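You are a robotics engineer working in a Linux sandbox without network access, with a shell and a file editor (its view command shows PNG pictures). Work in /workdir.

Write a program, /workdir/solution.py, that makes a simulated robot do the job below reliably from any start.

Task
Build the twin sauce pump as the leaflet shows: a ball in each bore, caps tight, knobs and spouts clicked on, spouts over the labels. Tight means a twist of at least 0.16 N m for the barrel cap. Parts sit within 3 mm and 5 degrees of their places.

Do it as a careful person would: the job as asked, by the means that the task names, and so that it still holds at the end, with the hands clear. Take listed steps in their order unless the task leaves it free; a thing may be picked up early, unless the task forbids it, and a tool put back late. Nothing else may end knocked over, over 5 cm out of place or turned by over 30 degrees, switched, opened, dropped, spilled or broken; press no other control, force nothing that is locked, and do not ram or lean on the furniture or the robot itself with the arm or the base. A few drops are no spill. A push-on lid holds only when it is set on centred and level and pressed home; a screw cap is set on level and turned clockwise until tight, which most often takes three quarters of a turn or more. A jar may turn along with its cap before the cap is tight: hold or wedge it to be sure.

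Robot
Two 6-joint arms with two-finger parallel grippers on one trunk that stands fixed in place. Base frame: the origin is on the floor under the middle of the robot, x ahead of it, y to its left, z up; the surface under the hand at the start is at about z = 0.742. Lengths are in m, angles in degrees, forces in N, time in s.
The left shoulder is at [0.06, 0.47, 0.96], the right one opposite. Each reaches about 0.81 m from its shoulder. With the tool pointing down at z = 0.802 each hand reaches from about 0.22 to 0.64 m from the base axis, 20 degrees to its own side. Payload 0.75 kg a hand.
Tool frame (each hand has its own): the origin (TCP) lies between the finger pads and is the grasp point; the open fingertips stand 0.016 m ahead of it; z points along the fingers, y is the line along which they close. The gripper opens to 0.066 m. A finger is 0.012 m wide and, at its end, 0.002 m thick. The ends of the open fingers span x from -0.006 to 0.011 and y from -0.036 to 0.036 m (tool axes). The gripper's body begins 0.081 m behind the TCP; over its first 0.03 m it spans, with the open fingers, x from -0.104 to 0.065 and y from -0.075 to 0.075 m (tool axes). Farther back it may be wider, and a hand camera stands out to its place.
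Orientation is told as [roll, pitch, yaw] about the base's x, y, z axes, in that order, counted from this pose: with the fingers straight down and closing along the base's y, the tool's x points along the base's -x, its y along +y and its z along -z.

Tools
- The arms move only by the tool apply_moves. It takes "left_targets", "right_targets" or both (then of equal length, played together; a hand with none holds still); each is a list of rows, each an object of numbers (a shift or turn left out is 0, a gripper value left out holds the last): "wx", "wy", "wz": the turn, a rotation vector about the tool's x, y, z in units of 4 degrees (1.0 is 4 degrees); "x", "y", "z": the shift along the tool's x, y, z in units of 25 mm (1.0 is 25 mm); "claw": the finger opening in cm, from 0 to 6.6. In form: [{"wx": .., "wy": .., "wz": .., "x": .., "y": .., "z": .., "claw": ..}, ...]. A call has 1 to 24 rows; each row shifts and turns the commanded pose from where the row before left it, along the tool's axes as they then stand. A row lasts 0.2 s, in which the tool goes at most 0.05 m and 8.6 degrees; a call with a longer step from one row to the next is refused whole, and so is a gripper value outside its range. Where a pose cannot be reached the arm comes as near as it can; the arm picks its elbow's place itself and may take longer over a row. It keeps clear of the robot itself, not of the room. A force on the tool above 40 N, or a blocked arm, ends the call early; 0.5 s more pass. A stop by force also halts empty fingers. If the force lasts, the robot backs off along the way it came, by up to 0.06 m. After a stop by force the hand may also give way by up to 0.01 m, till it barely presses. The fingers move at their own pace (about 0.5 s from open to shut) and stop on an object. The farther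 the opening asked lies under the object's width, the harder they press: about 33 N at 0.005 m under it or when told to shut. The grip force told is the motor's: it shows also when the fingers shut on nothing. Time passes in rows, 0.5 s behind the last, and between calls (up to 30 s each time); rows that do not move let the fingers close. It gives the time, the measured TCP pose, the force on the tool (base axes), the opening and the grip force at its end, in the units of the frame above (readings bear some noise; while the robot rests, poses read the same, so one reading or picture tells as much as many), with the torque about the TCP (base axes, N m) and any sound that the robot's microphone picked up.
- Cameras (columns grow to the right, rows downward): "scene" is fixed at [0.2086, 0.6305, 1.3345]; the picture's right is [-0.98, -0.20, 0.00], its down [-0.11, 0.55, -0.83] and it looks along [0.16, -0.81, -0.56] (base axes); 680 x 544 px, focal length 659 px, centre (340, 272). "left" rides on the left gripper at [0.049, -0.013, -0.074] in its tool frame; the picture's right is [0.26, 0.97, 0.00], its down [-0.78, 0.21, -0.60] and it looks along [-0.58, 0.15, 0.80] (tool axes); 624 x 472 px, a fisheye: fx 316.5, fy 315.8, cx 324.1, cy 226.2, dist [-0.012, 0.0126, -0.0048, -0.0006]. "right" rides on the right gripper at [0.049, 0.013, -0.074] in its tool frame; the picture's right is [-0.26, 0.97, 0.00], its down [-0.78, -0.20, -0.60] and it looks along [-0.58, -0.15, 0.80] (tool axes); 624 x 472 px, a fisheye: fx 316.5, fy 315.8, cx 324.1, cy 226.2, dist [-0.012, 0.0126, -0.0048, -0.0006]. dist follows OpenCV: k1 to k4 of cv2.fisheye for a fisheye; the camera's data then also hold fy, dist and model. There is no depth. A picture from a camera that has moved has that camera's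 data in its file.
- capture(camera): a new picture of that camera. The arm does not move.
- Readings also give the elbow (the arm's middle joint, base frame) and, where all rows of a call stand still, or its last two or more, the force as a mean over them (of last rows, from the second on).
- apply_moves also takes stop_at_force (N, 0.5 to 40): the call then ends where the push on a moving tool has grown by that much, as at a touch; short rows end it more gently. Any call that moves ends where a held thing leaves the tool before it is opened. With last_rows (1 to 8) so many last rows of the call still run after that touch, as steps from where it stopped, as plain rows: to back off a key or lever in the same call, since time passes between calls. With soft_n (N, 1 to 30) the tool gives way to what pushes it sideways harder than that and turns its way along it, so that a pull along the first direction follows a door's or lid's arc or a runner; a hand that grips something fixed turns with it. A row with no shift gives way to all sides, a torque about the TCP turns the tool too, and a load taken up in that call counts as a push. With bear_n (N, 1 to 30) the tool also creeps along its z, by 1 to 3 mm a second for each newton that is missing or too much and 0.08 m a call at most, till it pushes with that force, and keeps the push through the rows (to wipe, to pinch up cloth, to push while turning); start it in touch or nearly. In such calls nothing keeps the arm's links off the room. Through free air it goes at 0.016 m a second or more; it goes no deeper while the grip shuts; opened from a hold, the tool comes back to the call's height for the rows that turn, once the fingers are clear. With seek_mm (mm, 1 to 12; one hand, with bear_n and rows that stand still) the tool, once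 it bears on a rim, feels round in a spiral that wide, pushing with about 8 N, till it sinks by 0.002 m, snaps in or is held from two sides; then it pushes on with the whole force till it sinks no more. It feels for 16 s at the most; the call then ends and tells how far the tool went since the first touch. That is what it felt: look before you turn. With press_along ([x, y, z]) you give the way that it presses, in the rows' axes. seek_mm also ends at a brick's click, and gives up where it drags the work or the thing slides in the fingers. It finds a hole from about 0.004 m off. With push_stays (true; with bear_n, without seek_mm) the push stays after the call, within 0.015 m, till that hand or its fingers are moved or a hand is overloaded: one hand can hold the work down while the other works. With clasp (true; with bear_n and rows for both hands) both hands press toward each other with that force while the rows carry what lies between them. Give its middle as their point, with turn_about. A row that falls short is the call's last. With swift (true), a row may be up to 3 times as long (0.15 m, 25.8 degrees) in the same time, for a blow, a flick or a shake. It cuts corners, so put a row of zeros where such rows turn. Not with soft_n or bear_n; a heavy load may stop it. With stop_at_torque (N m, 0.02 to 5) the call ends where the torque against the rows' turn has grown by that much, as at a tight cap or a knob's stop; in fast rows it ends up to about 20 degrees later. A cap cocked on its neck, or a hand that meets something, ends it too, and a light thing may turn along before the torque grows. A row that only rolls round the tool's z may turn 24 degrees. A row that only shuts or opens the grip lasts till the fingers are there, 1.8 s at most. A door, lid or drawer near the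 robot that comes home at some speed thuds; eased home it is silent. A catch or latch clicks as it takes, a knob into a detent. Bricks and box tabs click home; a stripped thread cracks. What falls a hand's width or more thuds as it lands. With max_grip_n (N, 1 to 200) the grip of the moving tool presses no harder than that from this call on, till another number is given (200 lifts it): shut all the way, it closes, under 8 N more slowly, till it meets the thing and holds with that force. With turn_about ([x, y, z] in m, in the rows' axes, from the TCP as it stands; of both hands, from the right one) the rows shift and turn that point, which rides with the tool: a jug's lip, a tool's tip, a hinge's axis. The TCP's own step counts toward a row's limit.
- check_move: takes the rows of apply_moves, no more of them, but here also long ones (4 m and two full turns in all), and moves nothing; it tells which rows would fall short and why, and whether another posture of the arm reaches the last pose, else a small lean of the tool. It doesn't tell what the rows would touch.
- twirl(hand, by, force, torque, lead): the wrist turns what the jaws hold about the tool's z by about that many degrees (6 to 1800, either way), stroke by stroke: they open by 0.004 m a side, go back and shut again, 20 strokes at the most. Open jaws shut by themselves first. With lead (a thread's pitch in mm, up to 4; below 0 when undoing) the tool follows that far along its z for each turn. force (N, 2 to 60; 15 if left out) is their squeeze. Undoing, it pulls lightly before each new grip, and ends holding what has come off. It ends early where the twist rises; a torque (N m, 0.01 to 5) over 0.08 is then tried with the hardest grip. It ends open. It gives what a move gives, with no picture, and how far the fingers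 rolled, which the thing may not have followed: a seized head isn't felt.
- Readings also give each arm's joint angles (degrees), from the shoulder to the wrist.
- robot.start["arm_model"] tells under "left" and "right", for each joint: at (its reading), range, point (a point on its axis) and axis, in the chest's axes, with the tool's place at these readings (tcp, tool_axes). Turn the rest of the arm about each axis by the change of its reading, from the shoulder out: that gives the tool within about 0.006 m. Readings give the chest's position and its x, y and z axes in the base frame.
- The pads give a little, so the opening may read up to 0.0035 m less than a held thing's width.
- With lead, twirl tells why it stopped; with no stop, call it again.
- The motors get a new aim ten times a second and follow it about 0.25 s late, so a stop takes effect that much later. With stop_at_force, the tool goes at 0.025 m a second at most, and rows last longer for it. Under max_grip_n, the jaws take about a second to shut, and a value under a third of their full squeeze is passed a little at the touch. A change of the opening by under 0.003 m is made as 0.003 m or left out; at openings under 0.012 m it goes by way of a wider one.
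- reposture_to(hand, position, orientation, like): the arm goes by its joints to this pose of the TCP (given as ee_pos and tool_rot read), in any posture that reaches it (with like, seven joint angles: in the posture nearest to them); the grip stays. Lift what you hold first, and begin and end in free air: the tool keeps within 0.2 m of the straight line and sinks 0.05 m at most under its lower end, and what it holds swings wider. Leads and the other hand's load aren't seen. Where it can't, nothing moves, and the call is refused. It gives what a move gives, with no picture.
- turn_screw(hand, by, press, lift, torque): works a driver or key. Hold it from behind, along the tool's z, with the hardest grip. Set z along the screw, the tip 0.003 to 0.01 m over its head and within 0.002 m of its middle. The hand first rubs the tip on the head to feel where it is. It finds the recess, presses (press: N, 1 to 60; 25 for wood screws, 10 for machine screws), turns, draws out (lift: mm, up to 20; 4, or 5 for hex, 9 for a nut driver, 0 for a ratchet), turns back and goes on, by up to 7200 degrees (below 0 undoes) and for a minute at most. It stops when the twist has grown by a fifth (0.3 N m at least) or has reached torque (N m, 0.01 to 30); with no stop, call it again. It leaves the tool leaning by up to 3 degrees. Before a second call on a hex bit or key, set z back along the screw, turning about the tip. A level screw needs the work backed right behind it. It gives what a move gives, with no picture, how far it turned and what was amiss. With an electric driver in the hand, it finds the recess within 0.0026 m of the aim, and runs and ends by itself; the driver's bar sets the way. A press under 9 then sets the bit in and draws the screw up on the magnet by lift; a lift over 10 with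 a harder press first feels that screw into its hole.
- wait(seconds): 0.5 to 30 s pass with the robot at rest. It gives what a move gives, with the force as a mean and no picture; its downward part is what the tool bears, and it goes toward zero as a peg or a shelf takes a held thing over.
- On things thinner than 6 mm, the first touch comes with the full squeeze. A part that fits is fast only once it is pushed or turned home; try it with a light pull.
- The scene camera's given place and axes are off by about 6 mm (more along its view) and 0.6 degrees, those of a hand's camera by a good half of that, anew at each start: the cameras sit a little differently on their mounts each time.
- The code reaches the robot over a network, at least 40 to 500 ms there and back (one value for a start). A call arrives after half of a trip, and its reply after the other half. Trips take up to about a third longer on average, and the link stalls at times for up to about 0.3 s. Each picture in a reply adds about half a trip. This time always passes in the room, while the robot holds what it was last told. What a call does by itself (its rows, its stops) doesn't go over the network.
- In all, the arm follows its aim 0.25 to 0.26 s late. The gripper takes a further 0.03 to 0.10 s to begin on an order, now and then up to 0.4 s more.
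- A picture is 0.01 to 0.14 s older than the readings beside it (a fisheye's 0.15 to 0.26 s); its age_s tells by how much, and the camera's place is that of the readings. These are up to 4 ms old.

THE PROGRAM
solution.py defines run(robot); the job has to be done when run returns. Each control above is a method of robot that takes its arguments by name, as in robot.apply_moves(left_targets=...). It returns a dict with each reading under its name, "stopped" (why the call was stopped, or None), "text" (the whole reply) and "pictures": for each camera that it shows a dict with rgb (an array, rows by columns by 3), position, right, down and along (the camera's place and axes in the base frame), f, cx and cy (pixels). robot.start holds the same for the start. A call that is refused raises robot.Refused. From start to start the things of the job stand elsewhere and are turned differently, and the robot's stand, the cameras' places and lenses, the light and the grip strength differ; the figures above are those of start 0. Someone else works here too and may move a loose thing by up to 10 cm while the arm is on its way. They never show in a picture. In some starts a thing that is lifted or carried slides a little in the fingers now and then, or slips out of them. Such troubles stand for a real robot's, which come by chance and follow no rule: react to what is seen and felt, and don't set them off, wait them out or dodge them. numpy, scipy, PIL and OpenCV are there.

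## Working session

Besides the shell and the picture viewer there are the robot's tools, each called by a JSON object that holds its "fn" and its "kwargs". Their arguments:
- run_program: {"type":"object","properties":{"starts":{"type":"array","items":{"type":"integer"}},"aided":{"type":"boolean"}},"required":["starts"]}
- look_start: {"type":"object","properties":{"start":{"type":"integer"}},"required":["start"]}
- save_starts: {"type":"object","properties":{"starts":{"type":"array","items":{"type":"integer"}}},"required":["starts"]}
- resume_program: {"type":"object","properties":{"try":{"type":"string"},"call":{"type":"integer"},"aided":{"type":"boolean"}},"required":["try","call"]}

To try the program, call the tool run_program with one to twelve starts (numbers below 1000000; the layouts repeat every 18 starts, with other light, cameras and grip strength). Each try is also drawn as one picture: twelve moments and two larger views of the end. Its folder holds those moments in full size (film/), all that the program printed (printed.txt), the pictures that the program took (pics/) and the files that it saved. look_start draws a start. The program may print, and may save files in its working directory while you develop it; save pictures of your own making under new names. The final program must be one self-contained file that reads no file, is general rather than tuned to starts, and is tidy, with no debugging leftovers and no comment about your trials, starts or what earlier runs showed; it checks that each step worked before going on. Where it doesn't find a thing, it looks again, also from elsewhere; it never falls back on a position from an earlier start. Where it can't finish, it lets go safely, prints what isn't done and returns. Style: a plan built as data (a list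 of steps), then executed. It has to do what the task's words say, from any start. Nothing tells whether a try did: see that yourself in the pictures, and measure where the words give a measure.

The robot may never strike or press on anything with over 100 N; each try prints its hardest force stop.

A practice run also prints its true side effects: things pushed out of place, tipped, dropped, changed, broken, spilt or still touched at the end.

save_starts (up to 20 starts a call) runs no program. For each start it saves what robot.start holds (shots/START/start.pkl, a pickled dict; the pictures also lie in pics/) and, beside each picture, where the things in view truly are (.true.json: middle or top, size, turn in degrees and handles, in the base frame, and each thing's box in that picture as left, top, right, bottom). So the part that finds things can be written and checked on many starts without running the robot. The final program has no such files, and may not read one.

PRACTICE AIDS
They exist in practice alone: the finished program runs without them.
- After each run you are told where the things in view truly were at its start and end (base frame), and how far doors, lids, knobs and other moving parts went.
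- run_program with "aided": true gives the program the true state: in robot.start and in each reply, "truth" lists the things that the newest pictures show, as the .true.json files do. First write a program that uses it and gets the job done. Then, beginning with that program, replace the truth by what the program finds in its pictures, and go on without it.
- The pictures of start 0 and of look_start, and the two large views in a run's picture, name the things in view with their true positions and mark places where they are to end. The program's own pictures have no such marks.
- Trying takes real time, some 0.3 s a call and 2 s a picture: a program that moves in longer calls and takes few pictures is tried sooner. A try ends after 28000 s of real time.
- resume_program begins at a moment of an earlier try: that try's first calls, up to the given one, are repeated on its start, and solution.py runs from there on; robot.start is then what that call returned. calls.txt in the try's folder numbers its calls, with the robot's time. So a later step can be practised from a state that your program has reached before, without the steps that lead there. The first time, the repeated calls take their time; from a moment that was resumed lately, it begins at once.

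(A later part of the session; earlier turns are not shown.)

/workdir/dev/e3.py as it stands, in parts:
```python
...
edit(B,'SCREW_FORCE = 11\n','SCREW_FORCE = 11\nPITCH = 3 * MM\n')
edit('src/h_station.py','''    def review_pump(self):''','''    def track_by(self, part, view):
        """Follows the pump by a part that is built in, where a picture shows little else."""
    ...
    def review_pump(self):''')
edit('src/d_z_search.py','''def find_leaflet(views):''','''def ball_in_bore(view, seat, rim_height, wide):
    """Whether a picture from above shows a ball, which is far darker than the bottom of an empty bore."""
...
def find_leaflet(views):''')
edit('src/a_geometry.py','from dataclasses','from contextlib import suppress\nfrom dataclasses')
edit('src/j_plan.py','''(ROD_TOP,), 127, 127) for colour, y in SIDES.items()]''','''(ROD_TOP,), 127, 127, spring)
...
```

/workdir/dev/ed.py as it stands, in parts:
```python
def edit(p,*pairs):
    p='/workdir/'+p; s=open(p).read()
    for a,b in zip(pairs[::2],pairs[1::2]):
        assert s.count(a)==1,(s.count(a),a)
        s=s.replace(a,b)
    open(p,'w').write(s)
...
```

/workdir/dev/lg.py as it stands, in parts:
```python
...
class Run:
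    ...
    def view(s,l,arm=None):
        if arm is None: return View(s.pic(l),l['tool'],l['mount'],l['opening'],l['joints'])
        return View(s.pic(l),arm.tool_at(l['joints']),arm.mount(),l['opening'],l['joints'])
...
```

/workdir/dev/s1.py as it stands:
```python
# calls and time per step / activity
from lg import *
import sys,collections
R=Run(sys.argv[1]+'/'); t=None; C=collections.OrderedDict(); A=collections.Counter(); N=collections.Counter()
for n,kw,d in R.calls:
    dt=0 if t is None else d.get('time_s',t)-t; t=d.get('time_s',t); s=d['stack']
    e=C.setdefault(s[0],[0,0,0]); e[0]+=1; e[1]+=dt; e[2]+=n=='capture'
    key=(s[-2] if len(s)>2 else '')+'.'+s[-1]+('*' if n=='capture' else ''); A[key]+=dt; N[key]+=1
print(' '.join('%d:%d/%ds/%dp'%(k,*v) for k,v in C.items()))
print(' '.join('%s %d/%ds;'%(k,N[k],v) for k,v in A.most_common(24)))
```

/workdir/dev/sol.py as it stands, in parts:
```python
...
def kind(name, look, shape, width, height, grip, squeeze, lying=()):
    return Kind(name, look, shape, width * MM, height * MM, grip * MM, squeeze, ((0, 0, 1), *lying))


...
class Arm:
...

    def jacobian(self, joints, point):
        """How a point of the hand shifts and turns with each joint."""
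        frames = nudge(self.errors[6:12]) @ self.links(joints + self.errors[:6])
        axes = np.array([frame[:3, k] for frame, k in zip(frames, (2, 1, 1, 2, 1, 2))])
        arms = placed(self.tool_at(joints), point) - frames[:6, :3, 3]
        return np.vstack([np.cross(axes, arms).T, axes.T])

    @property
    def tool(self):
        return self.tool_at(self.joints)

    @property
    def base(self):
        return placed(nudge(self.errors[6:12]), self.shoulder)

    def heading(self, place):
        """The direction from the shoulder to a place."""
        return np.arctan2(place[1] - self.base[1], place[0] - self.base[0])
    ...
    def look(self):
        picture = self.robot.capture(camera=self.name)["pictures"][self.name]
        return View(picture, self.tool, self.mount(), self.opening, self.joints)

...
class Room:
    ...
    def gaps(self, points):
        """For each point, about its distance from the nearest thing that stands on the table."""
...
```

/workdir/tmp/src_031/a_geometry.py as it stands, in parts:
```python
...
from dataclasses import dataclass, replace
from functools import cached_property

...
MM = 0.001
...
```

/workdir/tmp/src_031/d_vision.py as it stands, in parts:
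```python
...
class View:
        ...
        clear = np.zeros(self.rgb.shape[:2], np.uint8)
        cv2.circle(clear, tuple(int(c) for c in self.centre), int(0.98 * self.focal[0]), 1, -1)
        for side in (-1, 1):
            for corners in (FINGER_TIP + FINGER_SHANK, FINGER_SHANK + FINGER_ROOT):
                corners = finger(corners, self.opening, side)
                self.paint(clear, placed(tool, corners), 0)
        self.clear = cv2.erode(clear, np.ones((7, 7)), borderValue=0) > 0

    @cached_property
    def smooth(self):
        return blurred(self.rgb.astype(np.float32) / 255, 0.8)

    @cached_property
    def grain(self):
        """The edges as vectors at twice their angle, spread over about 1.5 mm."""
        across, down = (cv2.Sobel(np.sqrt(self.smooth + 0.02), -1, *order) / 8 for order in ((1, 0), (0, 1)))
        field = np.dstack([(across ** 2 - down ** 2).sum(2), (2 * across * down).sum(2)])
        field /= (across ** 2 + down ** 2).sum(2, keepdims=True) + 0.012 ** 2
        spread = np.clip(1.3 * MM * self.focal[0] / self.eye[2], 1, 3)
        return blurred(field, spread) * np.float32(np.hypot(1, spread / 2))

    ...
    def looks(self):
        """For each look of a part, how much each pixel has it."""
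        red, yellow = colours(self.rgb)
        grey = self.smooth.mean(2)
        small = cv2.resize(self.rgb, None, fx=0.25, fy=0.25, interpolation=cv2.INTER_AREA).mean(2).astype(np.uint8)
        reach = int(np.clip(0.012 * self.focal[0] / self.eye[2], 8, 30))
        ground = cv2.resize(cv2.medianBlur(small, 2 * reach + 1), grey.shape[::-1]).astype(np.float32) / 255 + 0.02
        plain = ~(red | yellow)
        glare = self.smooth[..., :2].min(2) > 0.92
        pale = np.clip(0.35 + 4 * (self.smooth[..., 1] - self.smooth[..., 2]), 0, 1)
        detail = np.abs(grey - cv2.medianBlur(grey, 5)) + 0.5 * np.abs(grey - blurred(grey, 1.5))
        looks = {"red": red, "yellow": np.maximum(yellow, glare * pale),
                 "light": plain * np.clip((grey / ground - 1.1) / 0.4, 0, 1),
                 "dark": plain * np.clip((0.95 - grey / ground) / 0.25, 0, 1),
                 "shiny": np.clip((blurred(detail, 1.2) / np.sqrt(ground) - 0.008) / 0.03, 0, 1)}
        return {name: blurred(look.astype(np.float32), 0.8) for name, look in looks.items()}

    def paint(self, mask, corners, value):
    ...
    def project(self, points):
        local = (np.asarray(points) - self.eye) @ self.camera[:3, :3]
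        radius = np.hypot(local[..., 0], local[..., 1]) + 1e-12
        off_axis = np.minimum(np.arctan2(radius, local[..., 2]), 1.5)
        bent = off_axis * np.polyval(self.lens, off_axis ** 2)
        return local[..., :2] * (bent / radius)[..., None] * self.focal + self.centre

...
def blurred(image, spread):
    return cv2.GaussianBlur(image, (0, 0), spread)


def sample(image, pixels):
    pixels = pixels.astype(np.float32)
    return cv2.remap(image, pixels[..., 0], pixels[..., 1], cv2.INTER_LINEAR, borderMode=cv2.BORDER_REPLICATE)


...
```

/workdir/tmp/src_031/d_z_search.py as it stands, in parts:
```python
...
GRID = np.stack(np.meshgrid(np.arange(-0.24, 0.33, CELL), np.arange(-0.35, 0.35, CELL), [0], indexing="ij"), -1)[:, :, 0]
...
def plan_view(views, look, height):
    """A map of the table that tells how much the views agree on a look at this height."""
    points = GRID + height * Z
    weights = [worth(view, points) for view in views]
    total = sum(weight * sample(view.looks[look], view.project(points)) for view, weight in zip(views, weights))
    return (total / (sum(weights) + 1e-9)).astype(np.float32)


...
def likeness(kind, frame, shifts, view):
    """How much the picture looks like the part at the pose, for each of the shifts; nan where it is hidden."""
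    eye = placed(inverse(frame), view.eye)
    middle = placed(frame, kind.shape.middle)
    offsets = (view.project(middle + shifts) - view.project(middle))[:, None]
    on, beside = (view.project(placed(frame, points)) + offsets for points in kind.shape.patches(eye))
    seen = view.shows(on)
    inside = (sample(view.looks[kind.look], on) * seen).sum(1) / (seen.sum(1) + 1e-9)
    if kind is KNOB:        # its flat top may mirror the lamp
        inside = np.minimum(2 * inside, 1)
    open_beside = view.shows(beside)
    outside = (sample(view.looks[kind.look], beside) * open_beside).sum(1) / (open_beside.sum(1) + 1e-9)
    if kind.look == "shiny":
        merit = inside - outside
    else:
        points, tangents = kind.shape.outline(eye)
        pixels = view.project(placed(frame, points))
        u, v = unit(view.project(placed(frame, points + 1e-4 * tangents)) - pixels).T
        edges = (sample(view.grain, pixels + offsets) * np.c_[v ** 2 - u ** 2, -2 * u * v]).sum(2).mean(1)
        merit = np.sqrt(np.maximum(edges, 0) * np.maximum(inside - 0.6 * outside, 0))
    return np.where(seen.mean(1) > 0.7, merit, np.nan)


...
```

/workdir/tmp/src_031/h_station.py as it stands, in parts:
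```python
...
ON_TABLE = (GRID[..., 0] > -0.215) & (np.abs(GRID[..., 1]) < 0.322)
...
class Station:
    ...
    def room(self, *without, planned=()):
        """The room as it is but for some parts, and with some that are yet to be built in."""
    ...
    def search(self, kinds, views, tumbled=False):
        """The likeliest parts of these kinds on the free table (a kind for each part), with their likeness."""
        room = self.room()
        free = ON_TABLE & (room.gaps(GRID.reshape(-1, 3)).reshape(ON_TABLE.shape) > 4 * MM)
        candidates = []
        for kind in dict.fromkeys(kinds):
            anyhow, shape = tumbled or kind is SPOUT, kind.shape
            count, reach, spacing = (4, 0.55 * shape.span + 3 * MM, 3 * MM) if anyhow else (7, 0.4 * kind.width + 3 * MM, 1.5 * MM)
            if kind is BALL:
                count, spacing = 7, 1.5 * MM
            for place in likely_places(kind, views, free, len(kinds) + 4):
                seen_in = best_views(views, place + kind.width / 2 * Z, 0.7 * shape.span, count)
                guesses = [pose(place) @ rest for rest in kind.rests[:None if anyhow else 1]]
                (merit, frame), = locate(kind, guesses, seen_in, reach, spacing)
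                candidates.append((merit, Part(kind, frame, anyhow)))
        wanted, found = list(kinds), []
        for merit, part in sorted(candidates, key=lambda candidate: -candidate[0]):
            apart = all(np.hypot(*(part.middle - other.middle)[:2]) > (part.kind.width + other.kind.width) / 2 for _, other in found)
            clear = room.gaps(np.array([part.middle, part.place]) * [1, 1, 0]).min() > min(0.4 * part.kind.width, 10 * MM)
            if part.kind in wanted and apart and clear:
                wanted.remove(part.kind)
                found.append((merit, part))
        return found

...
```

{"fn": "run_program", "kwargs": {"starts": [1,4,5,6,7,8,9,12,13,14,15,16], "aided": true}}

```text
start 1: the simulator could not run this start; take another

start 4: the program ran to its end; ended at 1754 s after 995 calls; force stops 0; side effects: none; picture: runs/031_start4/film.png
truly, at the start (base frame, m): valve ball middle [0.548, -0.121, 0.749], turned -162.0 degrees; valve ball middle [0.298, 0.164, 0.749], turned -81.0 degrees; plunger middle [0.52, 0.205, 0.815], turned 90.0 degrees; return spring middle [0.408, 0.104, 0.76], turned 115.0 degrees; portion collar middle [0.209, -0.062, 0.747], turned 149.0 degrees; valve ball middle [0.449, -0.16, 0.749], turned -120.0 degrees; valve ball middle [0.363, -0.321, 0.749], turned -160.0 degrees; plunger middle [0.52, -0.285, 0.815], turned 90.0 degrees; return spring middle [0.309, -0.259, 0.76], turned -97.0 degrees; portion collar middle [0.397, -0.268, 0.748], turned -46.0 degrees; barrel cap middle [0.246, 0.116, 0.75], turned -174.0 degrees; plunger knob middle [0.292, -0.093, 0.754], turned -155.0 degrees; spout middle [0.26, 0.023, 0.754], turned 165.0 degrees; barrel cap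 middle [0.257, -0.191, 0.75], turned -71.0 degrees; plunger knob middle [0.586, -0.318, 0.754], turned 44.0 degrees; spout middle [0.36, -0.191, 0.754], turned 24.0 degrees
truly, at the end (base frame, m): plunger middle [0.425, 0.014, 0.833], turned 74.0 degrees; return spring middle [0.424, 0.014, 0.851], turned 115.0 degrees; portion collar middle [0.425, 0.014, 0.875], turned 30.0 degrees; plunger middle [0.425, -0.086, 0.833], turned 120.0 degrees; return spring middle [0.424, -0.085, 0.851], turned -98.0 degrees; portion collar middle [0.424, -0.086, 0.875], turned -30.0 degrees; barrel cap middle [0.424, 0.014, 0.825], turned -70.0 degrees; plunger knob middle [0.425, 0.014, 0.897], turned -156.0 degrees; spout middle [0.364, 0.015, 0.802], turned -93.0 degrees; barrel cap middle [0.424, -0.086, 0.825], turned -177.0 degrees; plunger knob middle [0.425, -0.086, 0.897], turned 74.0 degrees; spout middle [0.363, -0.086, 0.802], turned -90.0 degrees; juice beaker middle [0.285, -0.408, 0.778], turned 90.0 degrees; juice beaker middle [0.285, -0.488, 0.778], turned 90.0 degrees; juice beaker middle [0.365, -0.408, 0.778], turned 90.0 degrees; juice beaker middle [0.365, -0.488, 0.778], turned 90.0 degrees
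The pump is built.
calls 995 pics 114 t 1754 cpu 148 real 3222

start 5: the simulator could not run this start; take another

start 6: the simulator could not run this start; take another

start 7: the simulator could not run this start; take another

start 8: the simulator could not run this start; take another

start 9: the simulator could not run this start; take another

start 12: the simulator could not run this start; take another

start 13: the program ran to its end; ended at 1930 s after 985 calls; force stops 0; side effects: none; picture: runs/031_start13/film.png
truly, at the start (base frame, m): valve ball middle [0.483, 0.308, 0.749], turned -10.0 degrees; valve ball middle [0.228, 0.317, 0.749], turned 59.0 degrees; plunger middle [0.52, 0.305, 0.815], turned 90.0 degrees; return spring middle [0.576, 0.321, 0.76], turned 111.0 degrees; portion collar middle [0.54, 0.134, 0.748], turned 152.0 degrees; valve ball middle [0.413, -0.059, 0.749], turned 84.0 degrees; valve ball middle [0.319, -0.004, 0.749], turned -103.0 degrees; plunger middle [0.52, -0.185, 0.815], turned 90.0 degrees; return spring middle [0.586, -0.221, 0.76], turned -3.0 degrees; portion collar middle [0.436, -0.246, 0.747], turned -68.0 degrees; barrel cap middle [0.512, 0.068, 0.75], turned -74.0 degrees; plunger knob middle [0.43, 0.204, 0.754], turned -87.0 degrees; spout middle [0.519, -0.028, 0.754], turned -110.0 degrees; barrel cap middle [0.421, -0.128, 0.75], turned -101.0 degrees; plunger knob middle [0.32, -0.125, 0.754], turned -115.0 degrees; spout middle [0.261, 0.071, 0.754], turned 64.0 degrees
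truly, at the end (base frame, m): plunger middle [0.424, 0.111, 0.833], turned 61.0 degrees; return spring middle [0.424, 0.111, 0.851], turned 63.0 degrees; portion collar middle [0.424, 0.111, 0.875], turned 135.0 degrees; plunger middle [0.425, 0.011, 0.833], turned 121.0 degrees; return spring middle [0.425, 0.012, 0.851], turned 58.0 degrees; portion collar middle [0.425, 0.011, 0.875], turned 100.0 degrees; barrel cap middle [0.424, 0.111, 0.825], turned -59.0 degrees; plunger knob middle [0.424, 0.111, 0.897], turned -87.0 degrees; spout middle [0.364, 0.01, 0.802], turned -89.0 degrees; barrel cap middle [0.425, 0.011, 0.825], turned -85.0 degrees; plunger knob middle [0.425, 0.011, 0.897], turned -144.0 degrees; spout middle [0.363, 0.11, 0.802], turned -89.0 degrees; juice beaker middle [0.285, -0.388, 0.778], turned 90.0 degrees; juice beaker middle [0.365, -0.388, 0.778], turned 90.0 degrees; juice beaker middle [0.285, -0.308, 0.778], turned 90.0 degrees; juice beaker middle [0.365, -0.308, 0.778], turned 90.0 degrees
The pump is built.
calls 985 pics 113 t 1930 cpu 142 real 3303

start 14: the program ran to its end; ended at 1762 s after 964 calls; force stops 0; side effects: none; picture: runs/031_start14/film.png
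truly, at the start (base frame, m): valve ball middle [0.542, -0.028, 0.749], turned 39.0 degrees; valve ball middle [0.322, 0.048, 0.749], turned 139.0 degrees; plunger middle [0.52, 0.305, 0.815], turned 90.0 degrees; return spring middle [0.326, 0.258, 0.76], turned -55.0 degrees; portion collar middle [0.394, 0.323, 0.748], turned -140.0 degrees; valve ball middle [0.281, -0.069, 0.749], turned -49.0 degrees; valve ball middle [0.321, -0.057, 0.749], turned 15.0 degrees; plunger middle [0.52, -0.185, 0.815], turned 90.0 degrees; return spring middle [0.428, -0.065, 0.76], turned 5.0 degrees; portion collar middle [0.294, -0.113, 0.748], turned 175.0 degrees; barrel cap middle [0.419, 0.222, 0.75], turned -154.0 degrees; plunger knob middle [0.245, 0.177, 0.754], turned 69.0 degrees; spout middle [0.666, 0.288, 0.754], turned 59.0 degrees; barrel cap middle [0.513, 0.044, 0.75], turned -98.0 degrees; plunger knob middle [0.259, 0.0, 0.754], turned -45.0 degrees; spout middle [0.33, -0.197, 0.754], turned 96.0 degrees
truly, at the end (base frame, m): plunger middle [0.423, 0.113, 0.833], turned 60.0 degrees; return spring middle [0.422, 0.115, 0.851], turned -54.0 degrees; portion collar middle [0.423, 0.113, 0.875], turned -155.0 degrees; plunger middle [0.425, 0.014, 0.833], turned 119.0 degrees; return spring middle [0.425, 0.014, 0.851], turned 7.0 degrees; portion collar middle [0.424, 0.014, 0.875], turned -155.0 degrees; barrel cap middle [0.423, 0.114, 0.825], turned -168.0 degrees; plunger knob middle [0.423, 0.113, 0.897], turned -171.0 degrees; spout middle [0.362, 0.113, 0.802], turned -89.0 degrees; barrel cap middle [0.424, 0.014, 0.825], turned -83.0 degrees; plunger knob middle [0.425, 0.014, 0.897], turned 30.0 degrees; spout middle [0.363, 0.013, 0.802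], turned -89.0 degrees; juice beaker middle [0.285, -0.388, 0.778], turned 90.0 degrees; juice beaker middle [0.365, -0.388, 0.778], turned 90.0 degrees; juice beaker middle [0.285, -0.308, 0.778], turned 90.0 degrees; juice beaker middle [0.365, -0.308, 0.778], turned 90.0 degrees
The pump is built.
calls 964 pics 115 t 1762 cpu 151 real 3090

start 15: the simulator could not run this start; take another

start 16: the simulator could not run this start; take another
```

```bash
cd /workdir && ls -la runs | tail -16; for d in runs/031*; do echo $d $(ls $d) $(ls $d/pics 2>/dev/null | wc -l); done; df -h . | tail -1; free -m
```

```text
drwxr-xr-x  4 agent agent 4096 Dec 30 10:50 030_start3
drwxr-xr-x  4 agent agent 4096 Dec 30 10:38 030_start5
drwxr-xr-x  4 agent agent 4096 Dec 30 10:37 030_start6
drwxr-xr-x  4 agent agent 4096 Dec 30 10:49 030_start7
drwxr-xr-x  4 agent agent 4096 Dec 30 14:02 031_start1
drwxr-xr-x  4 agent agent 4096 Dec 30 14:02 031_start12
drwxr-xr-x  4 agent agent 4096 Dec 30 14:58 031_start13
drwxr-xr-x  4 agent agent 4096 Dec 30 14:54 031_start14
drwxr-xr-x  4 agent agent 4096 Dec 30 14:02 031_start15
drwxr-xr-x  4 agent agent 4096 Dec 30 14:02 031_start16
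drwxr-xr-x  4 agent agent 4096 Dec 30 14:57 031_start4
drwxr-xr-x  4 agent agent 4096 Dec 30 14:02 031_start5
drwxr-xr-x  4 agent agent 4096 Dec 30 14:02 031_start6
drwxr-xr-x  4 agent agent 4096 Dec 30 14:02 031_start7
drwxr-xr-x  4 agent agent 4096 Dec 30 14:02 031_start8
drwxr-xr-x  4 agent agent 4096 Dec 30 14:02 031_start9
runs/031_start1 pics printed.txt solution.py 66
runs/031_start12 pics printed.txt solution.py 64
runs/031_start13 calls.txt film film.png log.pkl pics printed.txt solution.py 232
runs/031_start14 calls.txt film film.png log.pkl pics printed.txt solution.py 236
runs/031_start15 pics printed.txt solution.py 66
runs/031_start16 pics printed.txt solution.py 66
runs/031_start4 calls.txt film film.png log.pkl pics printed.txt solution.py 234
runs/031_start5 pics printed.txt solution.py 66
runs/031_start6 pics printed.txt solution.py 66
runs/031_start7 pics printed.txt solution.py 66
runs/031_start8 pics printed.txt solution.py 64
runs/031_start9 pics printed.txt solution.py 66
/dev/vda        252G  4.0G   78G   5% /
               total        used        free      shared  buff/cache   available
Mem:            3984         305        3769          13          66        3678
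Swap:              0           0           0
```

```bash
cd /workdir && cat runs/031_start1/printed.txt runs/031_start12/printed.txt; dmesg 2>/dev/null | tail -12; ls -la --time-style=full-iso runs/031_start1/pics | tail -3; ls -la --time-style=full-iso runs/031_start4/pics | awk 'NR%24==0{print $7,$9}'; ls -la --time-style=full-iso runs/030_start0/pics | awk 'NR%24==0{print $7,$9}'; cd dev; python3 s1.py 031_start4; python3 s1.py 031_start13
```

```text
-rw-r--r-- 1 agent agent 421067 1970-01-01 00:00:00.000000000 +0000 079_right.png
-rw-r--r-- 1 agent agent    277 1970-01-01 00:00:00.000000000 +0000 082_right.json
-rw-r--r-- 1 agent agent 420849 1970-01-01 00:00:00.000000000 +0000 082_right.png
00:00:00.000000000 023_left.json
00:00:00.000000000 055_right.json
00:00:00.000000000 1002_left.json
00:00:00.000000000 133_right.json
00:00:00.000000000 270_left.json
00:00:00.000000000 415_right.json
00:00:00.000000000 544_left.json
00:00:00.000000000 737_right.json
00:00:00.000000000 914_right.json
00:00:00.000000000 022_left.json
00:00:00.000000000 053_right.json
00:00:00.000000000 089_left.json
00:00:00.000000000 1096_right.json
00:00:00.000000000 209_right.json
00:00:00.000000000 333_right.json
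00:00:00.000000000 456_right.json
00:00:00.000000000 609_right.json
00:00:00.000000000 780_right.json
00:00:00.000000000 968_right.json
0:65/116s/30p 1:26/72s/3p 2:27/51s/3p 3:26/46s/3p 4:27/46s/3p 5:132/229s/11p 6:73/130s/7p 8:36/59s/4p 9:40/64s/4p 10:190/327s/12p 11:144/259s/8p 12:35/57s/4p 13:36/60s/4p 14:32/54s/4p 15:32/50s/4p 16:36/60s/4p 17:35/60s/4p 18:1/0s/1p 19:1/0s/1p 20:1/5s/0p
approach.lower 192/251s; stroke.swivel 110/190s; grasp.lower 97/130s; slide_on.lower 93/121s; take.go 25/100s; take.jaws 21/100s; hover.go 25/97s; calibrate.go 28/95s; grasp.jaws 29/75s; release.rise 26/58s; shut.jaws 29/55s; screw_on.tighten 10/50s; release.jaws 19/48s; take.rise 19/46s; go.park 11/45s; press.bear 20/40s; grasp.approach 29/36s; slide_on.approach 17/34s; tighten.jaws 12/24s; tighten.bear 10/18s; stroke.bear 10/18s; put_down.lower 14/17s; peer_down.go 4/14s; calibrate.find_pump 4/11s;
0:65/131s/30p 1:30/89s/3p 2:29/60s/3p 3:29/56s/3p 4:33/67s/3p 5:70/140s/7p 6:78/154s/7p 8:41/73s/4p 9:40/69s/4p 10:141/276s/8p 11:187/350s/12p 12:38/69s/4p 13:36/64s/4p 14:34/61s/4p 15:37/71s/4p 16:36/66s/4p 17:35/64s/4p 18:22/46s/3p 19:3/7s/2p 20:1/5s/0p
approach.lower 184/272s; stroke.swivel 111/207s; grasp.lower 105/158s; slide_on.lower 87/128s; take.go 26/112s; calibrate.go 28/108s; hover.go 26/106s; take.jaws 20/100s; grasp.jaws 29/83s; release.rise 29/66s; shut.jaws 29/62s; go.park 14/59s; take.rise 24/55s; release.jaws 19/53s; screw_on.tighten 10/52s; grasp.approach 29/41s; slide_on.approach 16/37s; press.bear 15/34s; tighten.jaws 12/28s; tighten.bear 10/20s; stroke.bear 10/19s; peer_down.go 4/16s; put_down.lower 10/14s; calibrate.find_pump 4/11s;
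```

View /workdir/runs/031_start13/film.png

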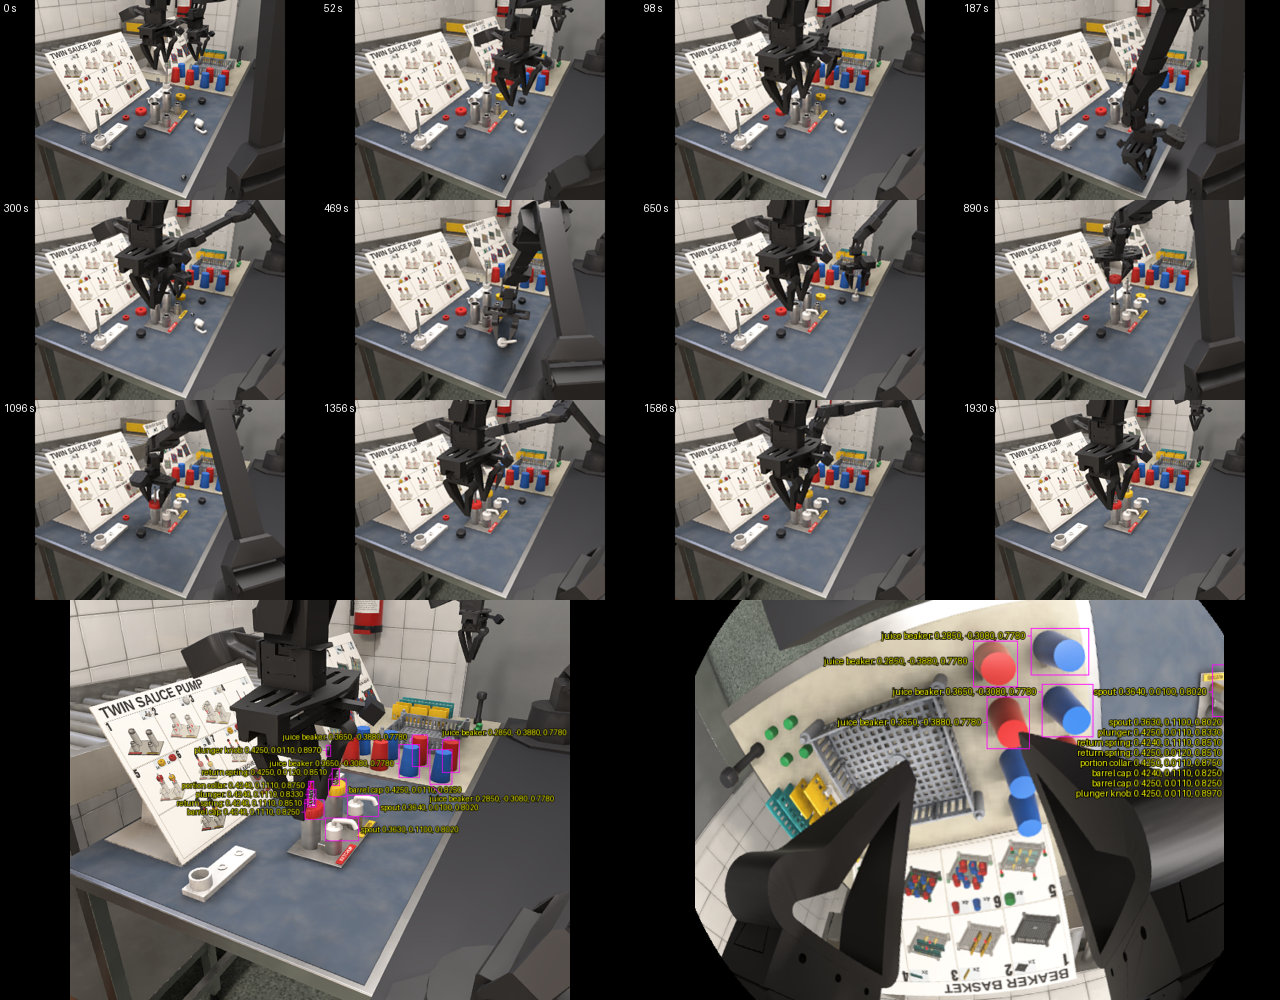

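```bash
cd /workdir/dev && grep -n "looks\[\|\.grain\|\.smooth" ../src/*.py && cat > e7.py <<'EOF'
from ed import *
edit('src/a_geometry.py','from functools import cached_property','from functools import cached_property, lru_cache')
edit('src/d_vision.py','''    @cached_property
    def smooth(self):''','''    @property
    @lru_cache(maxsize=2)
    def smooth(self):''',
'''        """The edges as vectors at twice their angle, spread over about 1.5 mm."""''','''        """The edges as vectors at twice their angle, spread over about 1.5 mm (in thousandths)."""''',
'''        return blurred(field, spread) * np.float32(np.hypot(1, spread / 2))''','''        return (1000 * np.hypot(1, spread / 2) * blurred(field, spread)).astype(np.int16)''',
'''        """For each look of a part, how much each pixel has it."""''','''        """For each look of a part, how much each pixel has it (0 to 255)."""''',
'''        return {name: blurred(look.astype(np.float32), 0.8) for name, look in looks.items()}
''','''        return {name: blurred((255.0 * look).astype(np.uint8), 0.8) for name, look in looks.items()}

    def has(self, look, pixels):
        """How much these pixels have a look (0 to 1)."""
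        return sample(self.looks[look], pixels) / 255
''')
edit('src/d_z_search.py','weight * sample(view.looks[look], view.project(points))','weight * view.has(look, view.project(points))',
'(sample(view.looks[kind.look], on) * seen)','(view.has(kind.look, on) * seen)','(sample(view.looks[kind.look], beside) * open_beside)','(view.has(kind.look, beside) * open_beside)',
'np.c_[v ** 2 - u ** 2, -2 * u * v]).sum(2).mean(1)','np.c_[v ** 2 - u ** 2, -2 * u * v]).sum(2).mean(1) / 1000')
edit('src/h_station.py','(room.gaps(GRID.reshape(-1, 3)).reshape(ON_TABLE.shape) > 4 * MM)','(np.array([room.gaps(row) for row in GRID]) > 4 * MM)')
EOF
python3 e7.py && cd .. && python3 build.py && cd dev && python3 t61.py 031_start4 && python3 t61.py 031_start14; python3 s2.py 031_start13 18 19 | cut -c1-260;  python3 s2.py 031_start4 5 6 18 19 | cut -c1-260; python3 s2.py 031_start14 18 19 | cut -c1-260
```

```text
../src/d_vision.py:36:        across, down = (cv2.Sobel(np.sqrt(self.smooth + 0.02), -1, *order) / 8 for order in ((1, 0), (0, 1)))
../src/d_vision.py:46:        grey = self.smooth.mean(2)
../src/d_vision.py:51:        glare = self.smooth[..., :2].min(2) > 0.92
../src/d_vision.py:52:        pale = np.clip(0.35 + 4 * (self.smooth[..., 1] - self.smooth[..., 2]), 0, 1)
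../src/d_vision.py:92:        profile = sum(sample(self.smooth, line + shift * sideways) for shift in (-1.5, 0, 1.5)) / 3
../src/d_vision.py:185:    grey = blurred(np.sqrt(view.smooth.mean(2)), 1.5)
../src/d_z_search.py:28:    total = sum(weight * sample(view.looks[look], view.project(points)) for view, weight in zip(views, weights))
../src/d_z_search.py:52:    inside = (sample(view.looks[kind.look], on) * seen).sum(1) / (seen.sum(1) + 1e-9)
../src/d_z_search.py:56:    outside = (sample(view.looks[kind.look], beside) * open_beside).sum(1) / (open_beside.sum(1) + 1e-9)
../src/d_z_search.py:63:        edges = (sample(view.grain, pixels + offsets) * np.c_[v ** 2 - u ** 2, -2 * u * v]).sum(2).mean(1)
../src/d_z_search.py:86:        return np.median(sample(view.smooth, view.project(points)[None]).mean(2))
../src/d_z_search.py:99:    total = sum(weight * sample(view.smooth, view.project(points)).mean(2) for view, weight in zip(views, weights))
base 109
views 30 146
('red', 'yellow') 275 4.5 yellow cap 0.95 d0.5 red cap 0.87 d0.0 yellow collar 0.83 d0.0 red collar 0.79 d0.0
('dark', 'light') 279 23.0 knob 0.80 d0.0 knob 0.65 d0.0 spout 0.65 d0.0 spout 0.50 d2.0
('shiny',) 280 24.1 ball 0.83 d0.0 ball 0.83 d0.0 spring 0.81 d1.5 spring 0.81 d0.0 ball 0.77 d0.0 ball 0.61 d0.0
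base 109
views 30 146
('red', 'yellow') 274 4.1 red cap 0.97 d0.0 yellow cap 0.97 d0.0 yellow collar 0.92 d0.0 red collar 0.88 d0.5
('dark', 'light') 278 22.3 knob 0.76 d0.0 knob 0.75 d0.0 spout 0.72 d1.4 spout 0.70 d4.2
('shiny',) 280 23.5 ball 0.91 d0.0 ball 0.85 d1.5 ball 0.83 d1.5 spring 0.82 d0.0 ball 0.80 d0.0 spring 0.79 d0.0
109 c960 r 18 confirm pump m0.96 n189 [-0.8  0.2  0.1] y0.8 | spout m0.72/0.72/0.79/0.64/0.77/0.65/0.61/0.62/0.64 n128 at [-22.4  50.3  37. ] tilt 0.6 yaw -3 d(1.1,3.1) err [-0.1  0.9 -2.2] true tilt 0 turn -89.0
110 c978 l 18 square spout m0.81/0.75/0.44/0.43/0.37/0.61/0.59/0.41/0.78/0.43/0.66/0.33/0.70/0.63/0.59/0.54/0.57/0.49/0.62/0.58 n79 at [-22.7  50.3  38.3] tilt 0.7 yaw 1 d(0.3,2.2) err [-0.1  0.2 -0.6] true tilt 0 turn -89.0 | pump m0.75 n155 [-0.6  0.6  0.5] 
111 c981 l 18 confirm pump m0.86 n164 [-0.8  0.9  0.1] y0.4 | spout m0.89/0.88/0.89/0.62/0.66/0.57/0.65/0.56/0.57 n96 at [-22.8  50.9  37.3] tilt 0.7 yaw 1 d(0.8,0.8) err [-0.3  0.5 -1.7] true tilt 0 turn -89.0
112 c982 l 19 confirm pump m0.86 n161 [-1.1  1.2 -0.1] y0.4 | spout m0.86/0.83/0.82/0.76/0.74/0.69/0.74/0.72/0.75 n58 at [-21.9 -48.8  38. ] tilt 0.5 yaw 2 d(0.2,1.2) err [-0.4  0.9 -1. ] true tilt 0 turn -89.0
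113 c984 l 19 peer pump m0.96 n266 [-0.6  0.4  0.4] y0.5 | spout m0.65/0.66/0.65/0.49/0.53/0.50/0.48/0.46/0.50 n116 at [-21.2 -49.7  38. ] tilt 0.1 yaw 2 d(0.1,5.9) err [ 0.1 -0.  -1.2] true tilt 0 turn -89.0
43 c175 l 5 take spout m0.72/0.73/0.73/0.42/0.52/0.23/0.33/0.34/0.33/0.36/0.32 n173 at [-122.1   76.9   25.5] tilt 130.7 yaw 81 d(1.8,3.2) err [-0.3  0.8  1.3] true tilt 129 turn 165.0
44 c189 l 5 hover spout m0.70/0.69/0.71/0.70/0.13/0.70/0.48/0.44/0.67/0.31/0.71/0.28/0.64/0.69/0.51/0.59/0.56/0.56/0.56/0.55 n171 at [-52.5 170.1  57.9] tilt 126.6 yaw 131 d(4.6,2.0) err [0.3 0.1 0.1] true tilt 127 turn -146.0 | pump m0.80 n87 [0.4 0.2 0. ] y0
45 c200 l 5 take spout m0.67/0.67/0.64/0.77/0.61/0.34/0.34/0.24/0.26/0.20/0.32 n105 at [-53.2 171.6  25. ] tilt 131.4 yaw 128 d(3.5,10.2) err [0.4 0.3 0.9] true tilt 129 turn -146.0
46 c215 l 5 hover spout m0.76/0.79/0.26/0.78/0.22/0.78/0.79/0.80/0.79/0.41/0.79/0.41/0.63/0.80/0.53/0.60/0.58/0.43/0.62/0.61 n122 at [ -8.7 248.3  46.8] tilt 50.5 yaw 49 d(4.1,3.5) err [ 0.5 -0.   0.5] true tilt 51 turn -36.0 | pump m0.00 n0 [-0.2 -0.   0. ] y
47 c232 l 5 take spout m0.08/0.87/0.60/0.59/0.57/0.58/0.60/0.60/0.63/0.62/0.62/0.84 n120 at [ -9.2 244.2   1.3] tilt 1.3 yaw 20 d(2.5,5.5) err [-0.3 -0.1  0.9] true tilt 0 turn -69.0
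48 c235 l 5 take spout m0.87/0.87/0.87/0.65/0.57/0.31/0.60/0.58/0.58/0.24/0.58/0.85 n121 at [ -9.8 244.6   1.3] tilt 0.5 yaw 21 d(0.6,0.5) err [-0.6  0.3  1.1] true tilt 0 turn -69.0
49 c250 l 5 hover spout m0.62/0.66/0.65/0.65/0.19/0.65/0.36/0.41/0.64/0.55/0.64/0.28/0.57/0.49/0.51/0.45/0.52/0.44/0.48/0.39 n104 at [-21.7  54.7  70.4] tilt 1.1 yaw 1 d(1.0,1.0) err [0.3 0.5 0. ] true tilt 1 turn -90.0 | pump m0.83 n309 [-0.2  0.2  0.3] y0.1
50 c267 l 5 hover spout m0.49/0.77/0.79/0.75/0.25/0.37/0.20/0.27/0.39/0.25/0.79/0.78/0.81/0.46/0.38/0.45/0.52/0.43/0.46/0.38 n100 at [-22.3  51.2  75.2] tilt 8.1 yaw -0 d(1.8,10.8) err [ 0.3  0.3 -0.5] true tilt 8 turn -91.0 | pump m0.87 n352 [-1.1  1.3 -0.1] 
51 c277 l 5 slide_on spout m0.70/0.69/0.69/0.65/0.21/0.68/0.33/0.34/0.69/0.48/0.70/0.23/0.51/0.42/0.45/0.41/0.44/0.33/0.46/0.29 n100 at [-22.2  51.9  40.3] tilt 0.2 yaw 1 d(0.4,0.4) err [ 0.3 -0.3 -0.8] true tilt 1 turn -90.0 | pump m0.76 n297 [-0.8  1.5  0.1]
52 c285 l 5 confirm pump m0.84 n378 [-0.9  1.7 -0. ] y0.3 | spout m0.54/0.40/0.57/0.40/0.32/0.38/0.37/0.38/0.34 n119 at [-23.1  51.9  40.5] tilt 0.4 yaw -1 d(1.0,5.8) err [-0.6  0.2  0.5] true tilt 0 turn -91.0
53 c303 l 5 confirm pump m0.83 n407 [-1.1  1.6 -0.2] y0.3 | spout m0.55/0.43/0.54/0.38/0.42/0.40/0.39/0.39/0.35 n122 at [-22.6  51.6  38.3] tilt 0.5 yaw -2 d(0.3,2.7) err [-0.3  0.1 -0.9] true tilt 0 turn -92.0
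54 c307 r 6 take spout m0.81/0.81/0.81/0.81/0.65/0.64/0.35/0.28/0.25/0.20/0.25 n167 at [ -46.2 -173.1   24.7] tilt 129.2 yaw -60 d(1.2,3.1) err [-0.1 -0.3  1. ] true tilt 129 turn 24.0
55 c323 r 6 hover spout m0.77/0.63/0.45/0.44/0.27/0.63/0.30/0.29/0.63/0.37/0.46/0.38/0.65/0.69/0.61/0.68/0.66/0.64/0.62/0.67 n144 at [ -36.3 -167.1   48.2] tilt 53.5 yaw 79 d(0.3,0.2) err [ 0.7 -0.   0.1] true tilt 54 turn -5.0 | pump m0.66 n190 [-1.   0.9  0.
56 c340 r 6 take spout m0.15/0.92/0.66/0.59/0.56/0.27/0.57/0.57/0.55/0.24/0.57/0.92 n112 at [ -35.7 -169.4    0.5] tilt 0.5 yaw 47 d(0.7,1.9) err [ 0.2 -0.2  0.3] true tilt 0 turn -43.0
57 c343 r 6 take spout m0.86/0.86/0.86/0.62/0.61/0.59/0.60/0.25/0.59/0.55/0.56/0.86 n120 at [ -36.  -169.3    0.3] tilt 1.0 yaw 47 d(0.4,1.0) err [-0.1 -0.3 -0. ] true tilt 0 turn -43.0
58 c358 r 6 hover spout m0.89/0.86/0.32/0.86/0.30/0.86/0.85/0.86/0.86/0.37/0.86/0.46/0.68/0.64/0.55/0.59/0.51/0.56/0.55/0.55 n111 at [-22.  -51.6  69.9] tilt 0.8 yaw 0 d(0.9,0.5) err [ 0.1 -0.5 -1.3] true tilt 1 turn -90.0 | pump m0.90 n274 [-1.2  1.6  0.2] y0
59 c369 r 6 slide_on spout m0.77/0.75/0.41/0.76/0.35/0.76/0.76/0.76/0.77/0.35/0.76/0.55/0.55/0.59/0.51/0.54/0.48/0.58/0.48/0.53 n111 at [-21.9 -49.1  39.8] tilt 0.7 yaw 0 d(0.1,0.2) err [ 0.4  0.1 -1.4] true tilt 1 turn -90.0 | pump m0.89 n266 [-1.   1.6  0.3]
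60 c376 r 6 confirm pump m0.93 n331 [-1.4  1.4  0. ] y0.1 | spout m0.83/0.83/0.83/0.61/0.62/0.58/0.59/0.56/0.59 n121 at [-22.4 -48.7  37.5] tilt 0.3 yaw -0 d(0.6,0.3) err [ 0.   0.3 -1.6] true tilt 0 turn -90.0
113 c993 r 18 confirm pump m0.91 n197 [-0.8  3.6  0. ] y-0.0 | spout m0.88/0.89/0.87/0.66/0.87/0.68/0.65/0.63/0.60 n127 at [-21.9  53.1  38.2] tilt 0.5 yaw -3 d(0.5,10.0) err [-0.4 -1.  -0.8] true tilt 0 turn -93.0
114 c994 r 19 confirm pump m0.90 n199 [-1.   3.4 -0.1] y-0.1 | spout m0.50/0.51/0.48/0.45/0.41/0.42/0.38/0.42/0.38 n106 at [-22.4 -47.3  38.5] tilt 0.3 yaw -1 d(0.9,8.0) err [-0.1 -0.9 -0.7] true tilt 0 turn -90.0
112 c958 l 18 confirm pump m1.00 n31 [-1.2  3.7  0. ] y0.5 | spout m0.00/0.00/0.00/0.00/0.00/0.00/0.00/0.00/0.00 n0 at [-22.9  53.4  38. ] tilt 0.0 yaw 1 d(0.0,0.0) err [ 0.4  0.2 -1.1] true tilt 0 turn -89.0
113 c960 l 18 peer pump m0.91 n285 [-1.1  3.3  0.1] y0.8 | spout m0.79/0.79/0.79/0.58/0.56/0.56/0.53/0.54/0.53 n115 at [-22.9  53.3  37.9] tilt 0.0 yaw 1 d(0.3,0.5) err [ 0.5 -0.  -1.2] true tilt 0 turn -89.0
114 c961 l 19 confirm pump m0.92 n286 [-0.9  3.1  0.1] y0.8 | spout m0.00/0.00/0.00/0.00/0.00/0.00/0.00/0.00/0.00 n0 at [-21.3 -47.1  38. ] tilt 0.0 yaw 1 d(0.0,0.0) err [ 1.  -0.3 -1.1] true tilt 0 turn -89.0
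115 c963 l 19 peer pump m0.97 n257 [-1.5  3.9  0.1] y0.7 | spout m0.82/0.64/0.79/0.57/0.59/0.51/0.56/0.54/0.54 n116 at [-22.3 -46.4  38.7] tilt 0.3 yaw 1 d(0.7,0.3) err [ 0.   0.5 -0.5] true tilt 0 turn -89.0
```

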